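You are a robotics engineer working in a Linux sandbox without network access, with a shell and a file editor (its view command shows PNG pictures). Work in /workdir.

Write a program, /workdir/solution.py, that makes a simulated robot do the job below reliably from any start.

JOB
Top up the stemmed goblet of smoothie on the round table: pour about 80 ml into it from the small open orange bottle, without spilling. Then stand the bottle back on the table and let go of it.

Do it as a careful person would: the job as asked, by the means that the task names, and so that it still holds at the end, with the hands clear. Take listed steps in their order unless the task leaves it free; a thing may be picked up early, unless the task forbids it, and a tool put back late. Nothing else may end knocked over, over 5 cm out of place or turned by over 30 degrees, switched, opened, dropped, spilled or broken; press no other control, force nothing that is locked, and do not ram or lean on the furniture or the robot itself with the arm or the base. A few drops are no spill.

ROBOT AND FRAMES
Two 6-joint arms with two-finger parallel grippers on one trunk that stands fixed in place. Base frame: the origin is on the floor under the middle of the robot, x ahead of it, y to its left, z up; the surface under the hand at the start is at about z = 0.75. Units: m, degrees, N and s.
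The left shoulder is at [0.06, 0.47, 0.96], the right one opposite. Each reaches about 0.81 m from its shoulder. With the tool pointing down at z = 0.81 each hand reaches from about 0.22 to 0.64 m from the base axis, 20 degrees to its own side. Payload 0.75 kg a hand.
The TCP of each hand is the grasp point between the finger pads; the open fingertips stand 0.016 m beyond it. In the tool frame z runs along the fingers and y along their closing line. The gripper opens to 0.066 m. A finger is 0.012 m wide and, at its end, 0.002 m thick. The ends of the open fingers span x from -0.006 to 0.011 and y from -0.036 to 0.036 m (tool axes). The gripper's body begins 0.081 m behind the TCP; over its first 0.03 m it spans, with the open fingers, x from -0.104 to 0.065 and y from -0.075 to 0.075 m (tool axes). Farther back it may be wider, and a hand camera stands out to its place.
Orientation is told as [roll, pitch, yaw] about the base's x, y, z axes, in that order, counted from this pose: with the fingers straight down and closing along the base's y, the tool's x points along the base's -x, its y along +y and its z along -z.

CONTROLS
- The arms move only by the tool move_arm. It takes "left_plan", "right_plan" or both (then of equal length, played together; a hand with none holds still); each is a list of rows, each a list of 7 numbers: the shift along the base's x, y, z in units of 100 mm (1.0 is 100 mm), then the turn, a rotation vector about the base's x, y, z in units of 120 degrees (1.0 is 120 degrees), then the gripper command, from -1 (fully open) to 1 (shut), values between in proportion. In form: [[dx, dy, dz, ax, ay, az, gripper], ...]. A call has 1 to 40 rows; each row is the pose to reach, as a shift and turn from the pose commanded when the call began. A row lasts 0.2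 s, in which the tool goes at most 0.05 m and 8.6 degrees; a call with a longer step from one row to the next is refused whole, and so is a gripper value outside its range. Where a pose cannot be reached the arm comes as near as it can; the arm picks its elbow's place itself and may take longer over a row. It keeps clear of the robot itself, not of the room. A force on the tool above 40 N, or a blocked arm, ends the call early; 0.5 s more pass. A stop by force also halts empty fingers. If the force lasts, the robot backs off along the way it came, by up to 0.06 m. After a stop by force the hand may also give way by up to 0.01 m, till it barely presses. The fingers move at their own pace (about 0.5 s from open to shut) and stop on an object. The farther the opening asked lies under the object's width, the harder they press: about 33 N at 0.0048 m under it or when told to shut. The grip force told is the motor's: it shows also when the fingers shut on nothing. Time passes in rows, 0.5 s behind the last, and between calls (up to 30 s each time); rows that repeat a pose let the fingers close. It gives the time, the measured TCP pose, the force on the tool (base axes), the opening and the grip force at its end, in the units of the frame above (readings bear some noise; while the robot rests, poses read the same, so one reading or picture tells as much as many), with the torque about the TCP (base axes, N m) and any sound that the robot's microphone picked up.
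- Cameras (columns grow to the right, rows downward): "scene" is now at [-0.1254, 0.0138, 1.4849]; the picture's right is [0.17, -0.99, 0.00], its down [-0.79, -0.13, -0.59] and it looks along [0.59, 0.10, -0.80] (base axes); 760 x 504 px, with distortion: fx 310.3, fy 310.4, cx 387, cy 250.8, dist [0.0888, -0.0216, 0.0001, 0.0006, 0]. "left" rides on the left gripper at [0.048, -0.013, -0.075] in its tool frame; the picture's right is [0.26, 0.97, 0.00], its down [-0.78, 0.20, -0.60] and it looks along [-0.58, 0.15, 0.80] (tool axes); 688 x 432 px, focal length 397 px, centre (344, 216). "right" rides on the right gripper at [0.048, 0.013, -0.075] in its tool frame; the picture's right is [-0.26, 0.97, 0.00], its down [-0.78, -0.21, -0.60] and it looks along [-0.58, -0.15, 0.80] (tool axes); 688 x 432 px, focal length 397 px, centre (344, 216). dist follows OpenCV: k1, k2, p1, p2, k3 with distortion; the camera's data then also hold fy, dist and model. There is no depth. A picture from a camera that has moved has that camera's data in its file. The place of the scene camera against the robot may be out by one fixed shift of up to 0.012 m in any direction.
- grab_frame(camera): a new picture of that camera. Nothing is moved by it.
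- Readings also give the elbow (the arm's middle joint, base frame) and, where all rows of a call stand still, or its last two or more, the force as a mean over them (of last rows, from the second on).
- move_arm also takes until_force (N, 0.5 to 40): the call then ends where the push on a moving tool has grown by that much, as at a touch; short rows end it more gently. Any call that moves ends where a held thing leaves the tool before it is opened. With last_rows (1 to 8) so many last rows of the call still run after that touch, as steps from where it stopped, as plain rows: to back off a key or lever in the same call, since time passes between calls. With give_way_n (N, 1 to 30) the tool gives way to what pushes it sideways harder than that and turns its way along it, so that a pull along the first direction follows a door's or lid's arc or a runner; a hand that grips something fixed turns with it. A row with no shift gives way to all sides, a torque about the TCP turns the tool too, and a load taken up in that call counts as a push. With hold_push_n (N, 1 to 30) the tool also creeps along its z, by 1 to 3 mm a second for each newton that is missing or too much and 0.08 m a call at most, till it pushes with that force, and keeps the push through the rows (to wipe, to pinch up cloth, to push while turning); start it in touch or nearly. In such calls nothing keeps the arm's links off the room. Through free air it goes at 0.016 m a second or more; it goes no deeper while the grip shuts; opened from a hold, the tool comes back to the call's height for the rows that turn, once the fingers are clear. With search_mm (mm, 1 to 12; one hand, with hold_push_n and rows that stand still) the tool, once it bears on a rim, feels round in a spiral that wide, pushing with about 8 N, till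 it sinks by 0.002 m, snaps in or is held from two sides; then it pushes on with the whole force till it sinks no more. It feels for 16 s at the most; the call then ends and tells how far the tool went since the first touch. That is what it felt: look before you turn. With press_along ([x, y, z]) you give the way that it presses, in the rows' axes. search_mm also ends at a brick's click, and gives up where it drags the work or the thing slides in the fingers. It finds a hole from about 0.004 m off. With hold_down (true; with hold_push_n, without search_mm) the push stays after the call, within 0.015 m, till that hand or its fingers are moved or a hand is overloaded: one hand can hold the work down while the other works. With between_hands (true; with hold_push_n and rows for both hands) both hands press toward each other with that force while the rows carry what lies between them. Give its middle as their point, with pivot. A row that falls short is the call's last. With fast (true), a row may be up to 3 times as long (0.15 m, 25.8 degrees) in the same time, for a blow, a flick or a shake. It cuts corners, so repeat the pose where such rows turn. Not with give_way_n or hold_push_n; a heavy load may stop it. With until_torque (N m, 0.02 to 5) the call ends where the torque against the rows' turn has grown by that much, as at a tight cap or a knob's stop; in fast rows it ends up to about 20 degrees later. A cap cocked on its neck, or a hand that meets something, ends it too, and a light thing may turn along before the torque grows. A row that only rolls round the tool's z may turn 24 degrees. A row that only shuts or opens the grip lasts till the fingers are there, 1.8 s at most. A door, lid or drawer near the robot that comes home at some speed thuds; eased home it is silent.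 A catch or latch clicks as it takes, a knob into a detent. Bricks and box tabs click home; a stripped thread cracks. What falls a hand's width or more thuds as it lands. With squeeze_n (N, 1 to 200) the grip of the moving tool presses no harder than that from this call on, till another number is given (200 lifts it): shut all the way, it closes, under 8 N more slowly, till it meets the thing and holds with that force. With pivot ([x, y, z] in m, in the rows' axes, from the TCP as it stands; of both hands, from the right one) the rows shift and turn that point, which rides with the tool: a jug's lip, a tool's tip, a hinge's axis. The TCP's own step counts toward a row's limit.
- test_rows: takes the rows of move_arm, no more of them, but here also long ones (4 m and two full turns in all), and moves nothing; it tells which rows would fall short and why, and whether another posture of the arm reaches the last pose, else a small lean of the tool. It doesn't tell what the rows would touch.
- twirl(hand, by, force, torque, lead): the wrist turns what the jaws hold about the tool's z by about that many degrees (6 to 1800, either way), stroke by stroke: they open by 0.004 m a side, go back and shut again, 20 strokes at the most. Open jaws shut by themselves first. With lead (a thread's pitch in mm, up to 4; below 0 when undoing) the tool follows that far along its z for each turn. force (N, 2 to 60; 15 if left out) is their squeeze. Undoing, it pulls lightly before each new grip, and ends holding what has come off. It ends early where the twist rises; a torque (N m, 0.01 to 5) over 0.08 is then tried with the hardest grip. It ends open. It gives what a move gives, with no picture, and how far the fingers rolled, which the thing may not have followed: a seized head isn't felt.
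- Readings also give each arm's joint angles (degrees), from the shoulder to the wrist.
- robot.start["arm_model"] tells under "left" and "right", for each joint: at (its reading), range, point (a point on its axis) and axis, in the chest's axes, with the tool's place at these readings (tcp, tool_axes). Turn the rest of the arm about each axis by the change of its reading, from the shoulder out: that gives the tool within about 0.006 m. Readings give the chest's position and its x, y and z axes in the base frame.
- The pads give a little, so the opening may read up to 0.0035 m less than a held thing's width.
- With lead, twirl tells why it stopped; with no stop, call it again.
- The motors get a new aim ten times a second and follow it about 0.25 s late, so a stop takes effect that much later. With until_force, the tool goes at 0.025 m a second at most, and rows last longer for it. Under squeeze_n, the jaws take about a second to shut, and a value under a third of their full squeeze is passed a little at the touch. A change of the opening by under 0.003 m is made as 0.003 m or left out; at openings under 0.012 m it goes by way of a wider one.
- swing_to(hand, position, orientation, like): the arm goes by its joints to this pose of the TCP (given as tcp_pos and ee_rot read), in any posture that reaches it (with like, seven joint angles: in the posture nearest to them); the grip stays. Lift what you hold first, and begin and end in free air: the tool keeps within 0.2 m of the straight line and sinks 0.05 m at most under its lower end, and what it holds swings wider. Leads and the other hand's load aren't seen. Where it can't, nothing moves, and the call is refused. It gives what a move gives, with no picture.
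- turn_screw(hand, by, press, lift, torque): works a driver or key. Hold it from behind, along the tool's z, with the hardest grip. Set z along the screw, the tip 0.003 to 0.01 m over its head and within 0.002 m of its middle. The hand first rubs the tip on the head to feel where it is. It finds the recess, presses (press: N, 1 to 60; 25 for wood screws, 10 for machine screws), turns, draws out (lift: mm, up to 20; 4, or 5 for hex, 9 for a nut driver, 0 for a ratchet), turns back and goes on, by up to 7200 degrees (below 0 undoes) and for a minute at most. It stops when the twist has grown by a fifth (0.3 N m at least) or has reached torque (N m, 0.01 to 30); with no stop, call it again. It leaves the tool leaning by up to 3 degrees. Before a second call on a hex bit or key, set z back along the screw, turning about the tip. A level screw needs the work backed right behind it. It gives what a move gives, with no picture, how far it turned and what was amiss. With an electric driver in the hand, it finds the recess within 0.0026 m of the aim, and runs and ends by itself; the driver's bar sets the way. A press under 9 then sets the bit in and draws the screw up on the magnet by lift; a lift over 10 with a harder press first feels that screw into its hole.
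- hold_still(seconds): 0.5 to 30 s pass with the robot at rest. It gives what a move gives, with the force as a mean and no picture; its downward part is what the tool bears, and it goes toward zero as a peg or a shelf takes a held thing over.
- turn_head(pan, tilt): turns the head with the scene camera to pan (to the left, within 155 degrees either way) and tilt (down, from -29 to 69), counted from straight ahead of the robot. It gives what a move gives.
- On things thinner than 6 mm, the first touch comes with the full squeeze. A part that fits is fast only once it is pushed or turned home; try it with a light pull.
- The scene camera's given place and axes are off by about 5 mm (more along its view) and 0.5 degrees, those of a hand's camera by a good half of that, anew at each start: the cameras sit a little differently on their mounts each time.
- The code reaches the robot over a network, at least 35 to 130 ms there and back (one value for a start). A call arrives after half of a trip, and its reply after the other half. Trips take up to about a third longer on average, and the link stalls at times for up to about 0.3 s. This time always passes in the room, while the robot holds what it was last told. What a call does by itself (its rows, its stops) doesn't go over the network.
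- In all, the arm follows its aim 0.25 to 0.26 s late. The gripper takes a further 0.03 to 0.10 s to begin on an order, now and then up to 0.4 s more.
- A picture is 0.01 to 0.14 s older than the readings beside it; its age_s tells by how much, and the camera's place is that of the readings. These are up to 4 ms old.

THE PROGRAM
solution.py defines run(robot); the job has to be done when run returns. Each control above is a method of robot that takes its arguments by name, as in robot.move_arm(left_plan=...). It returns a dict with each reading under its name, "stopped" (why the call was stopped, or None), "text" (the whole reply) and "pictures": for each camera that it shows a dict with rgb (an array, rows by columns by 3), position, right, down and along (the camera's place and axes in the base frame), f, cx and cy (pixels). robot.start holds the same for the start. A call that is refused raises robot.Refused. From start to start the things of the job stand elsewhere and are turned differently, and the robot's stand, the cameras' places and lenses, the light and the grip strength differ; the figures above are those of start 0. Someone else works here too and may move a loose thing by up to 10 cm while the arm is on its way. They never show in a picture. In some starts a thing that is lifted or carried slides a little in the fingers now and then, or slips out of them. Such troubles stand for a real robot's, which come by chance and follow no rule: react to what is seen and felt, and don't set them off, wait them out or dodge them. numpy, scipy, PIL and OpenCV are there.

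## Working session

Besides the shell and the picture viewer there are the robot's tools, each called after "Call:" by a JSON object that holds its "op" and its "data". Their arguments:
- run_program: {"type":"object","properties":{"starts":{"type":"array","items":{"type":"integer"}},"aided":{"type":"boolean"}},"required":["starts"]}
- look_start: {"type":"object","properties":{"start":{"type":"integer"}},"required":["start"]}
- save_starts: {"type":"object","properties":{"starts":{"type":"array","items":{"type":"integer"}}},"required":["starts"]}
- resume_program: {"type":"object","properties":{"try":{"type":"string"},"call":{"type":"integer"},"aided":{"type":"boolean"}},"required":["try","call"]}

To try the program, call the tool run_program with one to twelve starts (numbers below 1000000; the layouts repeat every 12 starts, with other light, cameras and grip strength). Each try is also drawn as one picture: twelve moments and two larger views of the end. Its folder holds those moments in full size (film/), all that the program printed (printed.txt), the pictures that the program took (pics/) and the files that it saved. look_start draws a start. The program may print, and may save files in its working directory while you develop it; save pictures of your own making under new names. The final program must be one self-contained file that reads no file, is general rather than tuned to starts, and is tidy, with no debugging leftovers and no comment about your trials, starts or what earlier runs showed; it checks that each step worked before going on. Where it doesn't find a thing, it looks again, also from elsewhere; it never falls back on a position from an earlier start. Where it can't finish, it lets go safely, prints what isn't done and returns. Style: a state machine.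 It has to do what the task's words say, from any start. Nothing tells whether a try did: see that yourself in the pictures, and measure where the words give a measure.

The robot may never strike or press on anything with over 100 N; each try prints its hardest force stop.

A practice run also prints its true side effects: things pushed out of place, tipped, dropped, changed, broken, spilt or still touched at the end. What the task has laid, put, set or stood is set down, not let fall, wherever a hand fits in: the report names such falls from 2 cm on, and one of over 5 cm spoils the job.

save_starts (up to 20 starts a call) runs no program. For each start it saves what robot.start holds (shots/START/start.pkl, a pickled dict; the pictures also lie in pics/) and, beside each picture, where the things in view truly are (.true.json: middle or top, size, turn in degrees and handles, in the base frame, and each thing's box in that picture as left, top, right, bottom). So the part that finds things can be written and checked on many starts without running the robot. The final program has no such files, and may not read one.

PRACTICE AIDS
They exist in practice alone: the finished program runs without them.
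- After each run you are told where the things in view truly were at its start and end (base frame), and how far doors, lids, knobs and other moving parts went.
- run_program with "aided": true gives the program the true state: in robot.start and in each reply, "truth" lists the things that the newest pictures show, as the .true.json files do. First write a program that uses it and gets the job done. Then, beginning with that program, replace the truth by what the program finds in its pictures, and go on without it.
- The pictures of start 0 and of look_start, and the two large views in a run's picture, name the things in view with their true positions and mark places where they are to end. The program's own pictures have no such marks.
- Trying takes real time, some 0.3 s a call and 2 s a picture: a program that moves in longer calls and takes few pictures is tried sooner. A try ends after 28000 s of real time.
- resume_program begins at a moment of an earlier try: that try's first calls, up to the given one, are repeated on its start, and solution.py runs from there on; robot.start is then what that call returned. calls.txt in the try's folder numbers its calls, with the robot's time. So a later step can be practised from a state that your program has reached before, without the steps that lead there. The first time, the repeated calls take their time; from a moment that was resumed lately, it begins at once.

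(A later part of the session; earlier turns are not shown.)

View /tmp/a.png

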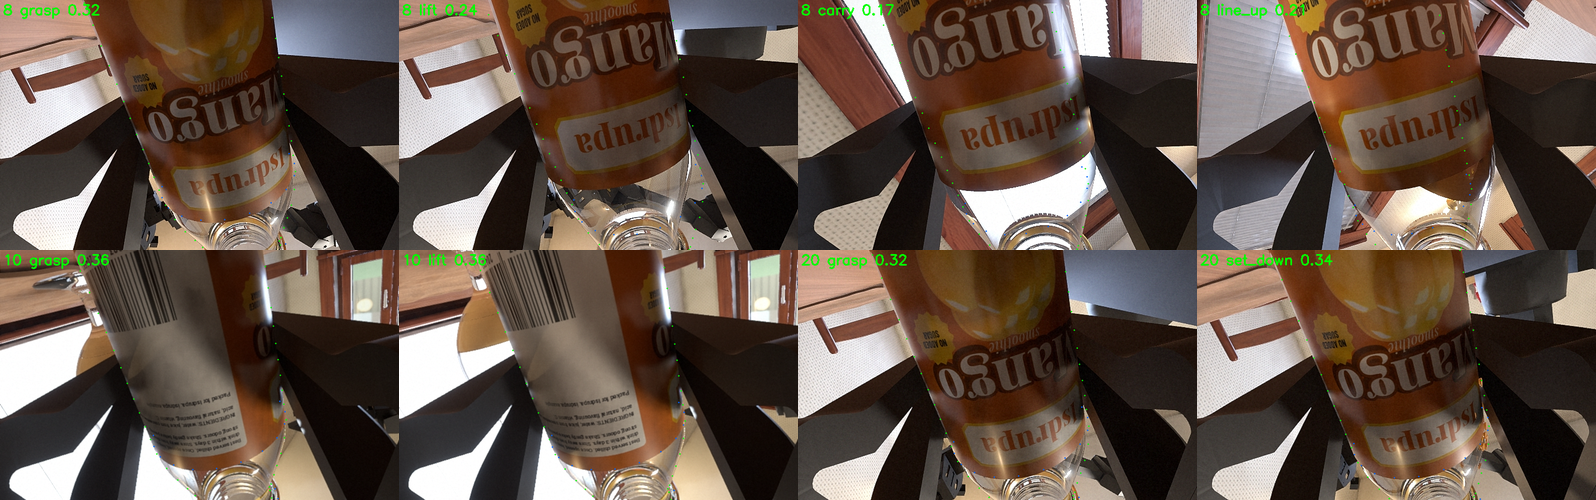

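```bash
cd /workdir && cat build.sh && wc -l src/* && cat src/00_head.py src/10_view.py
```

```text
#!/bin/bash
# usage: build.sh [dev files...]
cd /workdir
python3 - "$@" <<'P'
import glob,sys
parts=[open(f).read().strip('\n') for f in sorted(glob.glob('src/*.py'))+['dev/'+a+'.py' for a in sys.argv[1:]]]
open('solution.py','w').write('\n\n\n'.join(parts)+'\n')
P
python3 -m py_compile solution.py
  103 src/00_head.py
  192 src/10_view.py
  157 src/20_bottle.py
   66 src/22_goblet.py
  124 src/30_arm.py
  367 src/40_job.py
 1009 total
"""Top up the goblet with about 80 ml from the bottle, then stand the bottle back.

The right hand takes the bottle from the side, guided by its own camera, and
pours by rolling its wrist. The left hand only carries a camera: it lines the
bottle's lip up with the goblet and reads the level of the smoothie.
Lengths are in metres, angles in degrees, volumes in millilitres.
"""
import warnings
from collections import namedtuple
from enum import Enum

import cv2
import numpy as np
from scipy.spatial.transform import Rotation

AHEAD, UP = np.array([1.0, 0.0, 0.0]), np.array([0.0, 0.0, 1.0])
TABLE_Z, MAT_Z = 0.75, 0.752

# The robot.
SHOULDER = {"left": np.array([0.06, 0.47, 0.96]), "right": np.array([0.06, -0.47, 0.96])}
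UPPER_ARM, FOREARM, HAND, ELBOW_OFFSET = 0.3059, 0.3, 0.2, 11.31
OPEN, SHUT = -1.0, 1.0
FINGERS_DOWN = np.diag([-1.0, 1.0, -1.0])
FINGER_FACE = np.array([[0.0175, -0.014], [0.0075, 0.016], [-0.0024, 0.016], [-0.0057, -0.006]])  # tool x, z

# The bottle: heights above its foot, and radii.
BOTTLE_HEIGHTS = [0.0, 0.005, 0.085, 0.0935, 0.108, 0.122, 0.126, 0.148]
BOTTLE_RADII = [0.024, 0.028, 0.028, 0.0265, 0.0214, 0.0167, 0.0165, 0.0165]
BOTTLE_TOP, BOTTLE_RADIUS, LIP_RADIUS = 0.148, 0.028, 0.016
LABEL_TOP, BAND_HEIGHT, BAND_WIDTH = 0.083, 0.0803, 0.0056
LABEL_PANELS = [[-22, 78, 0.0172, 0.0774], [102, 202, 0.0172, 0.0774], [228, 312, 0.0636, 0.0774]]  # angles, heights
COLLAR_HEIGHT, COLLAR_RADIUS, COLLAR_TOP_RADIUS = 0.1322, 0.0195, 0.0187

# The goblet: heights above its foot, and outer radii.
BOWL_HEIGHTS = [0.045, 0.052, 0.06, 0.07, 0.08, 0.09, 0.10, 0.11, 0.125, 0.145, 0.17]
BOWL_RADII = [0.0065, 0.014, 0.0216, 0.0292, 0.0344, 0.0381, 0.0403, 0.0412, 0.0405, 0.0374, 0.032]
RIM_HEIGHT, RIM_RADIUS, FOOT_RADIUS, GOBLET_RADIUS, BOWL_WALL = 0.169, 0.0307, 0.0345, 0.041, 0.0012
USUAL_LEVEL = 0.09
LID_HEIGHT, LID_RADIUS = 0.015, 0.021


# ---------------------------------------------------------------- geometry

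def unit(v):
    return v / np.maximum(np.linalg.norm(v, axis=-1, keepdims=True), 1e-12)


def dot(a, b):
    return np.sum(a * b, axis=-1, keepdims=True)


def flat(v):
    return v * [1.0, 1.0, 0.0]


def angle_between(a, b):
    return float(np.degrees(np.arccos(np.clip(unit(a) @ unit(b), -1, 1))))


def turn(axis, degrees):
    return Rotation.from_euler(axis, degrees, degrees=True).as_matrix()


def turn_by(vector):
    return Rotation.from_rotvec(vector, degrees=True).as_matrix()


def turn_onto(a, b):
    """The shortest rotation that takes direction a to direction b."""
    return turn_by(unit(np.cross(a, b)) * angle_between(a, b))


def rotation_vector(matrix):
    return Rotation.from_matrix(matrix).as_rotvec(degrees=True)


def euler_angles(order, matrix):
    with warnings.catch_warnings():
        warnings.simplefilter("ignore")  # at gimbal lock any of the solutions will do
        return Rotation.from_matrix(matrix).as_euler(order, degrees=True)


class Pose(namedtuple("Pose", "at axes")):
    """A tool pose: the TCP, and the tool's axes as columns."""

    def shifted(self, by):
        return Pose(self.at + by, self.axes)


class Thing(namedtuple("Thing", "foot axis front", defaults=(UP, AHEAD))):
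    """A round thing: the middle of its foot, its axis and the way it faces. Each may be a stack of guesses."""

    def point(self, height):
        return self.foot + height * self.axis

    def shifted(self, by):
        return self._replace(foot=self.foot + by)

    def seen_from(self, pose):
        return Thing((self.foot - pose.at) @ pose.axes, self.axis @ pose.axes, self.front @ pose.axes)

    def carried_by(self, pose):
        return Thing(pose.at + pose.axes @ self.foot, pose.axes @ self.axis, pose.axes @ self.front)
# ---------------------------------------------------------------- pictures

LIGHT, YELLOW, RED = 0, 1, 2
PALE_YELLOW = np.array([0.5, 0.5, -1.0])  # weights of the three: bright, yellow and not red


class View:
    """A picture with its camera. Colours are logarithms (G, G/B, R/G), so that their
    differences don't depend on exposure or colour cast; hidden places read as NaN."""

    def __init__(self, picture):
        self.origin = np.array(picture["position"], float)
        self.axes = np.array([picture[key] for key in ("right", "down", "along")], float)
        self.focal = np.array([picture["f"], picture.get("fy", picture["f"])])
        self.centre = np.array([picture["cx"], picture["cy"]]) - 0.5
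        self.distortion = picture.get("dist")
        red, green, blue = np.log(np.asarray(picture["rgb"], np.float32) + 12).transpose(2, 0, 1)
        self.colours = np.dstack([green, green - blue, red - green])
        self.usual = np.median(self.colours[::4, ::4], axis=(0, 1))
        self.hidden = np.zeros(green.shape, np.uint8)
        self.blurred = {}

    def pixels(self, points):
        local = (points - self.origin) @ self.axes.T
        depth = np.maximum(local[..., 2], 1e-3)
        x, y = local[..., 0] / depth, local[..., 1] / depth
        if self.distortion is not None:
            k1, k2, p1, p2, k3 = self.distortion
            r2 = np.minimum(x * x + y * y, 3.0)
            gain = 1 + r2 * (k1 + r2 * (k2 + r2 * k3))
            x, y = (x * gain + 2 * p1 * x * y + p2 * (r2 + 2 * x * x),
                    y * gain + 2 * p2 * x * y + p1 * (r2 + 2 * y * y))
        return np.stack([x, y], axis=-1) * self.focal + self.centre

    def anchor(self, seen, known, height):
        """Correct the camera's pose so that a thing as it was seen comes to lie where it is known to be."""
        correction = turn_onto(seen.axis, known.axis)
        self.origin = known.point(height) + correction @ (self.origin - seen.point(height))
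        self.axes = self.axes @ correction.T

    def hide(self, points):
        """Leave out what lies within the outline of these points."""
        hull = cv2.convexHull(np.clip(self.pixels(points), -5000, 5000).astype(np.int32).reshape(-1, 2))
        cv2.fillConvexPoly(self.hidden, hull, 1)
        cv2.polylines(self.hidden, [hull], True, 1, 7)
        self.blurred = {}

    def hide_thing(self, thing, height, radius):
        self.hide(np.vstack([self.ring(thing, end, radius, np.arange(0, 360, 20))[0] for end in (0.0, height)]))

    def colour(self, points, blur):
        if blur not in self.blurred:
            shown = (1.0 - self.hidden[..., None]).astype(np.float32)
            weight = cv2.GaussianBlur(shown, (0, 0), blur)[..., None]
            image = cv2.GaussianBlur(self.colours * shown, (0, 0), blur) / np.maximum(weight, 1e-6)
            image[self.hidden > 0] = np.nan
            self.blurred[blur] = image
        where = np.clip(self.pixels(points), -9, 9999).astype(np.float32)
        values = cv2.remap(self.blurred[blur], where.reshape(-1, where.shape[-2], 2), None, cv2.INTER_LINEAR,
                           borderMode=cv2.BORDER_CONSTANT, borderValue=(np.nan,) * 3)
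        return values.reshape(points.shape)

    def sides(self, points, tangents, blur, gap=0.0):
        """The colours to the left and right of a curve, facing along its tangents."""
        rays = points - self.origin
        reach = gap + (1.0 + 1.2 * blur) * np.sqrt(dot(rays, rays)) / self.focal[0]
        step = unit(np.cross(tangents, rays)) * reach
        return self.colour(points + step, blur), self.colour(points - step, blur)

    def facing(self, thing):
        """Directions square to a thing's axis: toward the camera, and to the camera's right."""
        toward = self.origin - thing.foot
        toward = toward - dot(toward, thing.axis) * thing.axis
        return unit(toward), np.cross(thing.axis, unit(toward)), np.sqrt(dot(toward, toward))

    def ring(self, thing, height, radius, angles):
        """Points and tangents of a circle round a thing; angle 0 is nearest to the camera."""
        toward, right, _ = self.facing(thing)
        cos, sin = np.cos(np.radians(angles))[:, None], np.sin(np.radians(angles))[:, None]
        return thing.point(height) + radius * (cos * toward + sin * right), cos * right - sin * toward

    def flanks(self, thing, heights, radii):
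        """Points and tangents of a thing's two side outlines, with its inside to their left."""
        toward, right, distance = self.facing(thing)
        slopes = np.gradient(radii, heights)[:, None]
        heights, radii = heights[:, None], radii[:, None]
        above = dot(self.origin - thing.foot, thing.axis) - heights
        cos = np.clip((radii + slopes * above) / distance, -0.99, 0.99)
        points, tangents = [], []
        for side in (1, -1):
            outward = cos * toward + side * np.sqrt(1 - cos ** 2) * right
            points.append(thing.point(heights) + radii * outward)
            tangents.append(side * (thing.axis + slopes * outward))
        return np.concatenate(points, axis=-2), np.concatenate(tangents, axis=-2)


def support(contrast, scale, unseen=0.0):
    """How well a curve's contrasts bear a guess out, from -1 to 1."""
    return np.mean(np.nan_to_num(contrast / (np.abs(contrast) + scale), nan=unseen), axis=-1)


def best_fit(score, spread, blurs, groups=4, rounds=25, crowd=32):
    """Maximise score(offsets, blur) within +-spread, from coarse to fine. Separate groups of guesses
    evolve side by side (differential evolution), so that one false edge can't draw them all."""
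    random = np.random.default_rng(0)
    spread = np.asarray(spread, float)
    group = np.arange(groups)[:, None]
    offsets = random.triangular(-1, 0, 1, (groups, 10 * crowd, len(spread))) * spread
    for blur in blurs:
        scores = score(offsets.reshape(-1, len(spread)), blur).reshape(groups, -1)
        for done in range(rounds):
            order = np.argsort(-scores)[:, :crowd]
            offsets, scores = offsets[group, order], scores[group, order]
            a, b = offsets[group, random.integers(crowd, size=(2, groups, crowd))]
            leaders = offsets[group, random.integers(crowd // 4, size=(groups, crowd))]
            trials = offsets + random.uniform(0.4, 1.0, (groups, crowd, 1)) * (leaders - offsets + a - b)
            if done < 3:
                trials += random.normal(0, 0.01 * blur, trials.shape) * spread
            trials = np.clip(trials, -spread, spread)
            results = score(trials.reshape(-1, len(spread)), blur).reshape(groups, -1)
            better = results > scores
            if done == 0:
                better[:, crowd // 4:] = True
            offsets[better], scores[better] = trials[better], results[better]
    return offsets.reshape(-1, len(spread))[np.argmax(scores)], float(np.max(scores))


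def varied(thing, offsets, pivot):
    """A thing shifted by offsets[0:3], leant by offsets[3:5] about the point at height pivot and spun by offsets[5]."""
    across = unit(np.cross(thing.axis, thing.front))
    axis = unit(thing.axis + np.radians(offsets[..., 3:5]) @ np.array([across, np.cross(thing.axis, across)]))
    front, spin = unit(thing.front - dot(thing.front, axis) * axis), np.radians(offsets[..., 5:6])
    return Thing(thing.point(pivot) + offsets[..., :3] - pivot * axis, axis,
                 np.cos(spin) * front + np.sin(spin) * np.cross(axis, front))


def fit(score, guess, pivot, blurs, shift, lean, sight=np.zeros(3), spin=0.0, extra=0.0, **effort):
    """The thing near a guess, and one more number, that maximise score(thing, number, blur); and that score.
    The thing may be off by shift to any side, and farther by the vector sight."""
    limits = np.diag([*np.broadcast_to(shift, 3), lean, lean, spin, extra])
    limits[:3, :3] += np.outer(unit(sight), sight)

    def likely(tried, blur):
        offsets = tried[:, None] @ limits
        return score(varied(guess, offsets, pivot), offsets[..., 6:], blur) - 0.01 * np.sum(tried[:, :5] ** 2, axis=1)

    best, quality = best_fit(likely, np.ones(7), blurs, **effort)
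    return varied(guess, best @ limits, pivot), best[6] * extra, quality


def find_on_table(score, height):
    """The upright thing anywhere within reach that maximises score(thing, blur), and that score."""
    def best_of(xs, ys, blur):
        feet = np.array([[x, y, height] for x in xs for y in ys])
        scores = score(Thing(feet[:, None]), blur)
        return [(feet[i], scores[i]) for i in np.argsort(-scores)[:8]]

    near = np.arange(-0.008, 0.0081, 0.001)
    rough = best_of(np.arange(0.17, 0.85, 0.006), np.arange(-0.35, 0.42, 0.006), 1.0)
    foot, quality = max((best_of(x + near, y + near, 0.5)[0] for (x, y, _), _ in rough), key=lambda found: found[1])
    return Thing(foot), float(quality)


def finger_face(side, opening):
    return np.insert(FINGER_FACE, 1, side * opening / 2, axis=1)


def hide_fingers(view, pose, opening):
    for side in (1, -1):
        face = finger_face(side, opening)
        face[[0, 3]] += (face[[0, 3]] - face[[1, 2]]) * [[1.3], [2.2]]
        back = face + np.outer([0.025, 0.002, 0.002, 0.025], [0, side, 0])
        view.hide(pose.at + np.vstack([face, back]) @ pose.axes.T)


def fit_camera_mount(view, pose, opening):
    """How far a hand camera sits off its told place (tool axes), by where the fingertips show."""
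    points, tangents = [], []
    for side in (1, -1):
        face = finger_face(side, opening)[::side]
        for a, b in zip(face, face[1:]):
            points += [a + share * (b - a) for share in np.linspace(0.1, 0.9, 9)]
            tangents += [b - a] * 9
    points, tangents = np.array(points), np.array(tangents) @ pose.axes.T

    def score(offsets, blur):
        inside, outside = view.sides(pose.at + (points - offsets[:, None]) @ pose.axes.T, tangents, blur)
        return support((outside - inside) @ [1.0, 0.0, 1.0], 0.6) - 1000 * np.sum(offsets ** 2, axis=1)

    return best_fit(score, [0.008] * 3, (2.0, 0.8), rounds=15)
```

```bash
cd /workdir && cat src/20_bottle.py src/22_goblet.py
```

```text
# ---------------------------------------------------------------- the bottle in the pictures

def bottle_radius(heights):
    return np.interp(heights, BOTTLE_HEIGHTS, BOTTLE_RADII)


def lip_of(bottle):
    """The lowest point of a tipped bottle's mouth."""
    return bottle.point(BOTTLE_TOP) + LIP_RADIUS * unit(bottle.axis[2] * bottle.axis - UP)


def orange_rays(view, middle, within, count=120):
    """Sight lines through the borders of the orange patches round a point."""
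    yellow = cv2.GaussianBlur(view.colours[..., YELLOW], (0, 0), 1.0) - view.usual[YELLOW]
    red = cv2.GaussianBlur(view.colours[..., RED], (0, 0), 1.0) - view.usual[RED]
    patches = ((yellow > 0.35) & (yellow > 0.15 + 0.6 * red) & (view.hidden == 0)).astype(np.uint8)
    patches = cv2.morphologyEx(patches, cv2.MORPH_OPEN, np.ones((3, 3), np.uint8))
    rows, columns = np.nonzero(patches > cv2.erode(patches, np.ones((5, 5), np.uint8)))
    rays = unit(np.c_[(np.c_[columns, rows] - view.centre) / view.focal, np.ones(len(rows))] @ view.axes)
    rays = rays[np.linalg.norm(np.cross(rays, middle - view.origin), axis=1) < within]
    return np.random.default_rng(0).permutation(rays)[:count]


def orange_covered(view, bottle, rays, blur):
    """The share of these sight lines that meet the bottle."""
    if len(rays) == 0:
        return np.zeros(len(bottle.foot))
    start = view.origin - bottle.foot
    rise, level = dot(rays, bottle.axis), dot(start, bottle.axis)
    along = (rise * level - dot(rays, start)) / np.maximum(1 - rise ** 2, 1e-6)
    height = (level + along * rise)[..., 0]
    off = np.abs(dot(start, unit(np.cross(rays, bottle.axis))))[..., 0]
    beyond = np.maximum(off - BOTTLE_RADIUS, np.abs(height - BOTTLE_TOP / 2) - 0.7 * BOTTLE_TOP)
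    return np.mean(1 / (1 + np.maximum(beyond, 0) / (0.001 * blur)), axis=-1)


def outline_support(view, bottle, blur):
    heights = np.linspace(0.008, LABEL_TOP, 20)
    inside, outside = view.sides(*view.flanks(bottle, heights, bottle_radius(heights)), blur)
    change = inside - outside
    change[..., YELLOW] = np.maximum(change[..., YELLOW], -0.15)
    clean = np.clip((view.usual[YELLOW] + 0.6 - outside[..., YELLOW]) / 0.3, 0, 1)
    return support(clean * np.sqrt(change ** 2 @ [0.5, 1.0, 1.0]), 0.15, unseen=0.35 / blur)


def shoulder_support(view, bottle, blur):
    heights = np.linspace(0.088, 0.122, 10)
    points, tangents = view.flanks(bottle, heights, bottle_radius(heights))
    change = view.colour(points, blur) - view.sides(points, tangents, blur)[1]
    return support(np.linalg.norm(change, axis=-1), 0.15, unseen=0.25 / blur)


def band_support(view, bottle, blur):
    """The orange band along the label's top."""
    toward, right, distance = view.facing(bottle)
    arc = np.arccos(np.minimum(BOTTLE_RADIUS / distance, 1)) * np.linspace(-0.8, 0.8, 15)[:, None]
    points = bottle.point(BAND_HEIGHT) + BOTTLE_RADIUS * (np.cos(arc) * toward + np.sin(arc) * right)
    below, low, high, above = (view.colour(points + rise * BAND_WIDTH * bottle.axis, blur)[..., YELLOW]
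                               for rise in (-0.7, -0.3, 0.3, 0.7))
    return (support((low + high) / 2 - view.usual[YELLOW] - 0.15, 0.3, unseen=0.15 / blur)
            + support(np.maximum(low - below, 0) + np.maximum(high - above, 0), 0.5, unseen=0.15 / blur)) / 2


def collar_support(view, bottle, blur):
    points, tangents = view.ring(bottle, COLLAR_HEIGHT, COLLAR_RADIUS, np.linspace(-88, 88, 26))
    beside = np.maximum(*view.sides(points, tangents, blur, gap=0.0012))
    return support((view.colour(points, blur) - beside)[..., YELLOW], 0.3, unseen=0.2 / blur)


def panel_borders():
    """Places (angle, height) along the borders of the label's white panels, and the way the border runs there."""
    places, ways = [], []
    for left, right, low, high in LABEL_PANELS:
        corners = np.array([[left, low], [right, low], [right, high], [left, high], [left, low]])
        for a, b in zip(corners, corners[1:]):
            count = 8 if a[1] == b[1] else int((high - low) / 0.005)
            places += [a + (b - a) * (i + 1) / (count + 1) for i in range(count)]
            ways += [np.sign(b - a)] * count
    return np.array(places), np.array(ways)


PANEL_PLACES, PANEL_WAYS = panel_borders()


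def label_support(view, bottle, blur):
    angles = np.radians(PANEL_PLACES[:, :1])
    outward = np.cos(angles) * bottle.front + np.sin(angles) * np.cross(bottle.axis, bottle.front)
    points = bottle.point(PANEL_PLACES[:, 1:]) + BOTTLE_RADIUS * outward
    tangents = PANEL_WAYS[:, :1] * np.cross(bottle.axis, outward) + PANEL_WAYS[:, 1:] * bottle.axis
    change = np.subtract(*view.sides(points, tangents, blur)) @ [0.0, -1.0, -1.0]
    weight = np.clip(dot(outward, unit(view.origin - points))[..., 0] / 0.5, 0, 1) * np.isfinite(change)
    return np.nansum(weight * change / (np.abs(change) + 0.7), axis=-1) / (weight.sum(axis=-1) + 5)


def shape_support(view, bottle, blur):
    return (0.38 * outline_support(view, bottle, blur) + 0.12 * shoulder_support(view, bottle, blur)
            + 0.25 * band_support(view, bottle, blur) + 0.25 * collar_support(view, bottle, blur))


def track_bottle(view, guess, shift, lean, depth=0.0):
    """The bottle close to a guess in a view from the side, and how well it fits.
    Its distance may be off by the share depth."""
    def score(bottle, _, blur):
        return 0.5 * shape_support(view, bottle, blur) + 0.5 * label_support(view, bottle, blur)

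    bottle, _, quality = fit(score, guess, LABEL_TOP, (4.0, 2.0, 1.0), shift, lean,
                             depth * (guess.point(LABEL_TOP) - view.origin), spin=20.0)
    return bottle, quality


def fit_bottle(view, guess, shift, lean):
    """As track_bottle, for a rough guess that doesn't know which way the label faces."""
    rays = orange_rays(view, guess.point(BOTTLE_TOP / 2), BOTTLE_TOP / 2 + np.max(shift) / 2)

    def score(bottle, _, blur):
        return 0.8 * shape_support(view, bottle, blur) + 0.2 * orange_covered(view, bottle, rays, blur)

    rough = fit(score, guess, LABEL_TOP, (4.0, 2.0), shift, lean, groups=8)[0]
    spun = varied(rough, np.outer(np.arange(0.0, 360.0, 3.0), np.eye(6)[5])[:, None], LABEL_TOP)
    scores = label_support(view, spun, 6.0)
    peaks = [i for i in np.argsort(-scores) if scores[i] == np.roll(scores, 8 - i)[:17].max()][:3]
    bottle, _ = max((track_bottle(view, rough._replace(front=spun.front[i, 0]), 0.004, 6.0, 0.15) for i in peaks),
                    key=lambda found: found[1])
    return track_bottle(view, bottle, 0.004, 5.0, 0.1)


def mouth_support(view, bottle, blur):
    """The collar as it shows from the mouth's side: a ring that is paler than the juice and the room."""
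    points, tangents = view.ring(bottle, COLLAR_HEIGHT, COLLAR_TOP_RADIUS, np.linspace(-150, 150, 40))
    beside = np.maximum(*(side @ PALE_YELLOW for side in view.sides(points, tangents, blur, gap=0.0008)))
    return support(view.colour(points, blur) @ PALE_YELLOW - beside, 0.3)


def fit_mouth(views, guess, shift, lean):
    """The tipped bottle near a guess, by several views at once, and how clearly each shows its collar."""
    rays = [orange_rays(view, guess.point(LABEL_TOP), BOTTLE_TOP / 2 + shift, 50) for view in views]

    def score(bottle, _, blur):
        return np.mean([0.6 * mouth_support(view, bottle, blur) + 0.1 * shoulder_support(view, bottle, blur)
                        + 0.3 * orange_covered(view, bottle, seen, blur) for view, seen in zip(views, rays)], axis=0)

    bottle = fit(score, guess, COLLAR_HEIGHT, (2.0, 1.2, 0.7), shift, lean, groups=8 if shift > 0.02 else 3)[0]
    return bottle, [float(mouth_support(view, bottle, 0.7)) for view in views]


def bottle_from_afar(view, bottle, blur):
    """From above: an orange disc within the label's top, and the collar over it."""
    around = np.arange(-135, 136, 27)
    inside, outside = (view.colour(view.ring(bottle, LABEL_TOP, radius, around)[0], blur) for radius in (0.02, 0.038))
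    orange = np.minimum((inside - outside)[..., YELLOW], 3 * (inside - view.usual)[..., RED])
    return support(orange, 0.3) * (0.5 + 0.7 * mouth_support(view, bottle, blur) + 0.4 * outline_support(view, bottle, 1.0))


def lid_from_afar(view, lid, blur):
    inside, outside = (view.colour(view.ring(lid, LID_HEIGHT, share * LID_RADIUS, np.arange(0, 360, 30))[0], blur)
                       for share in (0.6, 2.0))
    return support(np.minimum((inside - outside)[..., YELLOW], 2 * (outside - inside)[..., RED]), 0.3)
# ---------------------------------------------------------------- the goblet in the pictures

def bowl_radius(heights):
    return np.interp(heights, BOWL_HEIGHTS, BOWL_RADII)


def volume_between(low, high):
    return 1e6 * np.pi * np.mean((bowl_radius(np.linspace(low, high, 50)) - BOWL_WALL) ** 2) * (high - low)


def rim_support(view, goblet, blur):
    """The rim is a thin line, mostly dark, that differs from what lies on both its sides."""
    points, tangents = view.ring(goblet, RIM_HEIGHT, RIM_RADIUS, np.arange(0, 360, 9))
    line = view.colour(points, blur)
    inner, outer = (line - side for side in view.sides(points, tangents, blur, gap=0.0005))
    return support(np.sqrt(np.maximum(dot(inner, outer)[..., 0], 0)), 0.15, unseen=0.1 / max(blur, 1))


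def edge_support(view, points, tangents, blur):
    change = np.subtract(*view.sides(points, tangents, blur))
    return support(np.linalg.norm(change, axis=-1), 0.15, unseen=0.3 / blur)


def surface_support(view, goblet, level, blur):
    """The edge of the smoothie's surface, on the far side, where it is clearest."""
    points, tangents = view.ring(goblet, level, bowl_radius(level) - BOWL_WALL, np.arange(75, 290, 6))
    return support(np.subtract(*view.sides(points, tangents, blur)) @ PALE_YELLOW, 0.6)


def smoothie_support(view, goblet, level, blur):
    """The smoothie as a pale patch that stands out from all round it."""
    inside, outside = (view.colour(view.ring(goblet, height, radius, np.arange(0, 360, 30))[0], blur) @ PALE_YELLOW
                       for height, radius in ((level, 0.022), (level - 0.008, 0.06)))
    return support(np.sort(inside - outside)[..., :9], 0.3)


def goblet_support(view, goblet, level, blur):
    low, high = np.linspace(0.05, 0.078, 12), np.linspace(0.11, 0.166, 14)
    underside = np.subtract(*view.sides(*view.flanks(goblet, low, bowl_radius(low)), blur)) @ PALE_YELLOW
    return (0.25 * surface_support(view, goblet, level, blur) + 0.15 * smoothie_support(view, goblet, level, blur)
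            + 0.24 * rim_support(view, goblet, blur) + 0.12 * support(underside, 0.15)
            + 0.12 * edge_support(view, *view.flanks(goblet, high, bowl_radius(high)), blur)
            + 0.12 * edge_support(view, *view.ring(goblet, 0.002, FOOT_RADIUS, np.arange(0, 360, 9)), blur))


def fit_goblet(view, guess, level, shift):
    """The goblet near a guess in a close view, and how well it fits."""
    def score(goblet, rise, blur):
        return goblet_support(view, goblet, level + rise, blur)

    rough = fit(score, guess, level, (4.0, 2.0), shift, 12.0, extra=0.015, groups=6)[0]
    goblet, _, quality = fit(score, rough, level, (2.0, 1.2, 0.8), 0.005, 6.0,
                             0.1 * (rough.point(level) - view.origin), extra=0.015, groups=6)
    return goblet, quality


def read_level(view, goblet):
    """The height of the smoothie above the goblet's foot, and how clearly it shows."""
    levels = np.arange(0.06, 0.15, 0.0001)
    scores = surface_support(view, goblet, levels[:, None, None], 1.0)
    return levels[np.argmax(scores)], float(np.max(scores))


def goblet_from_afar(view, goblet, level, blur):
    return (0.35 * smoothie_support(view, goblet, level, blur) + 0.25 * surface_support(view, goblet, level, blur)
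            + 0.4 * rim_support(view, goblet, blur))
```

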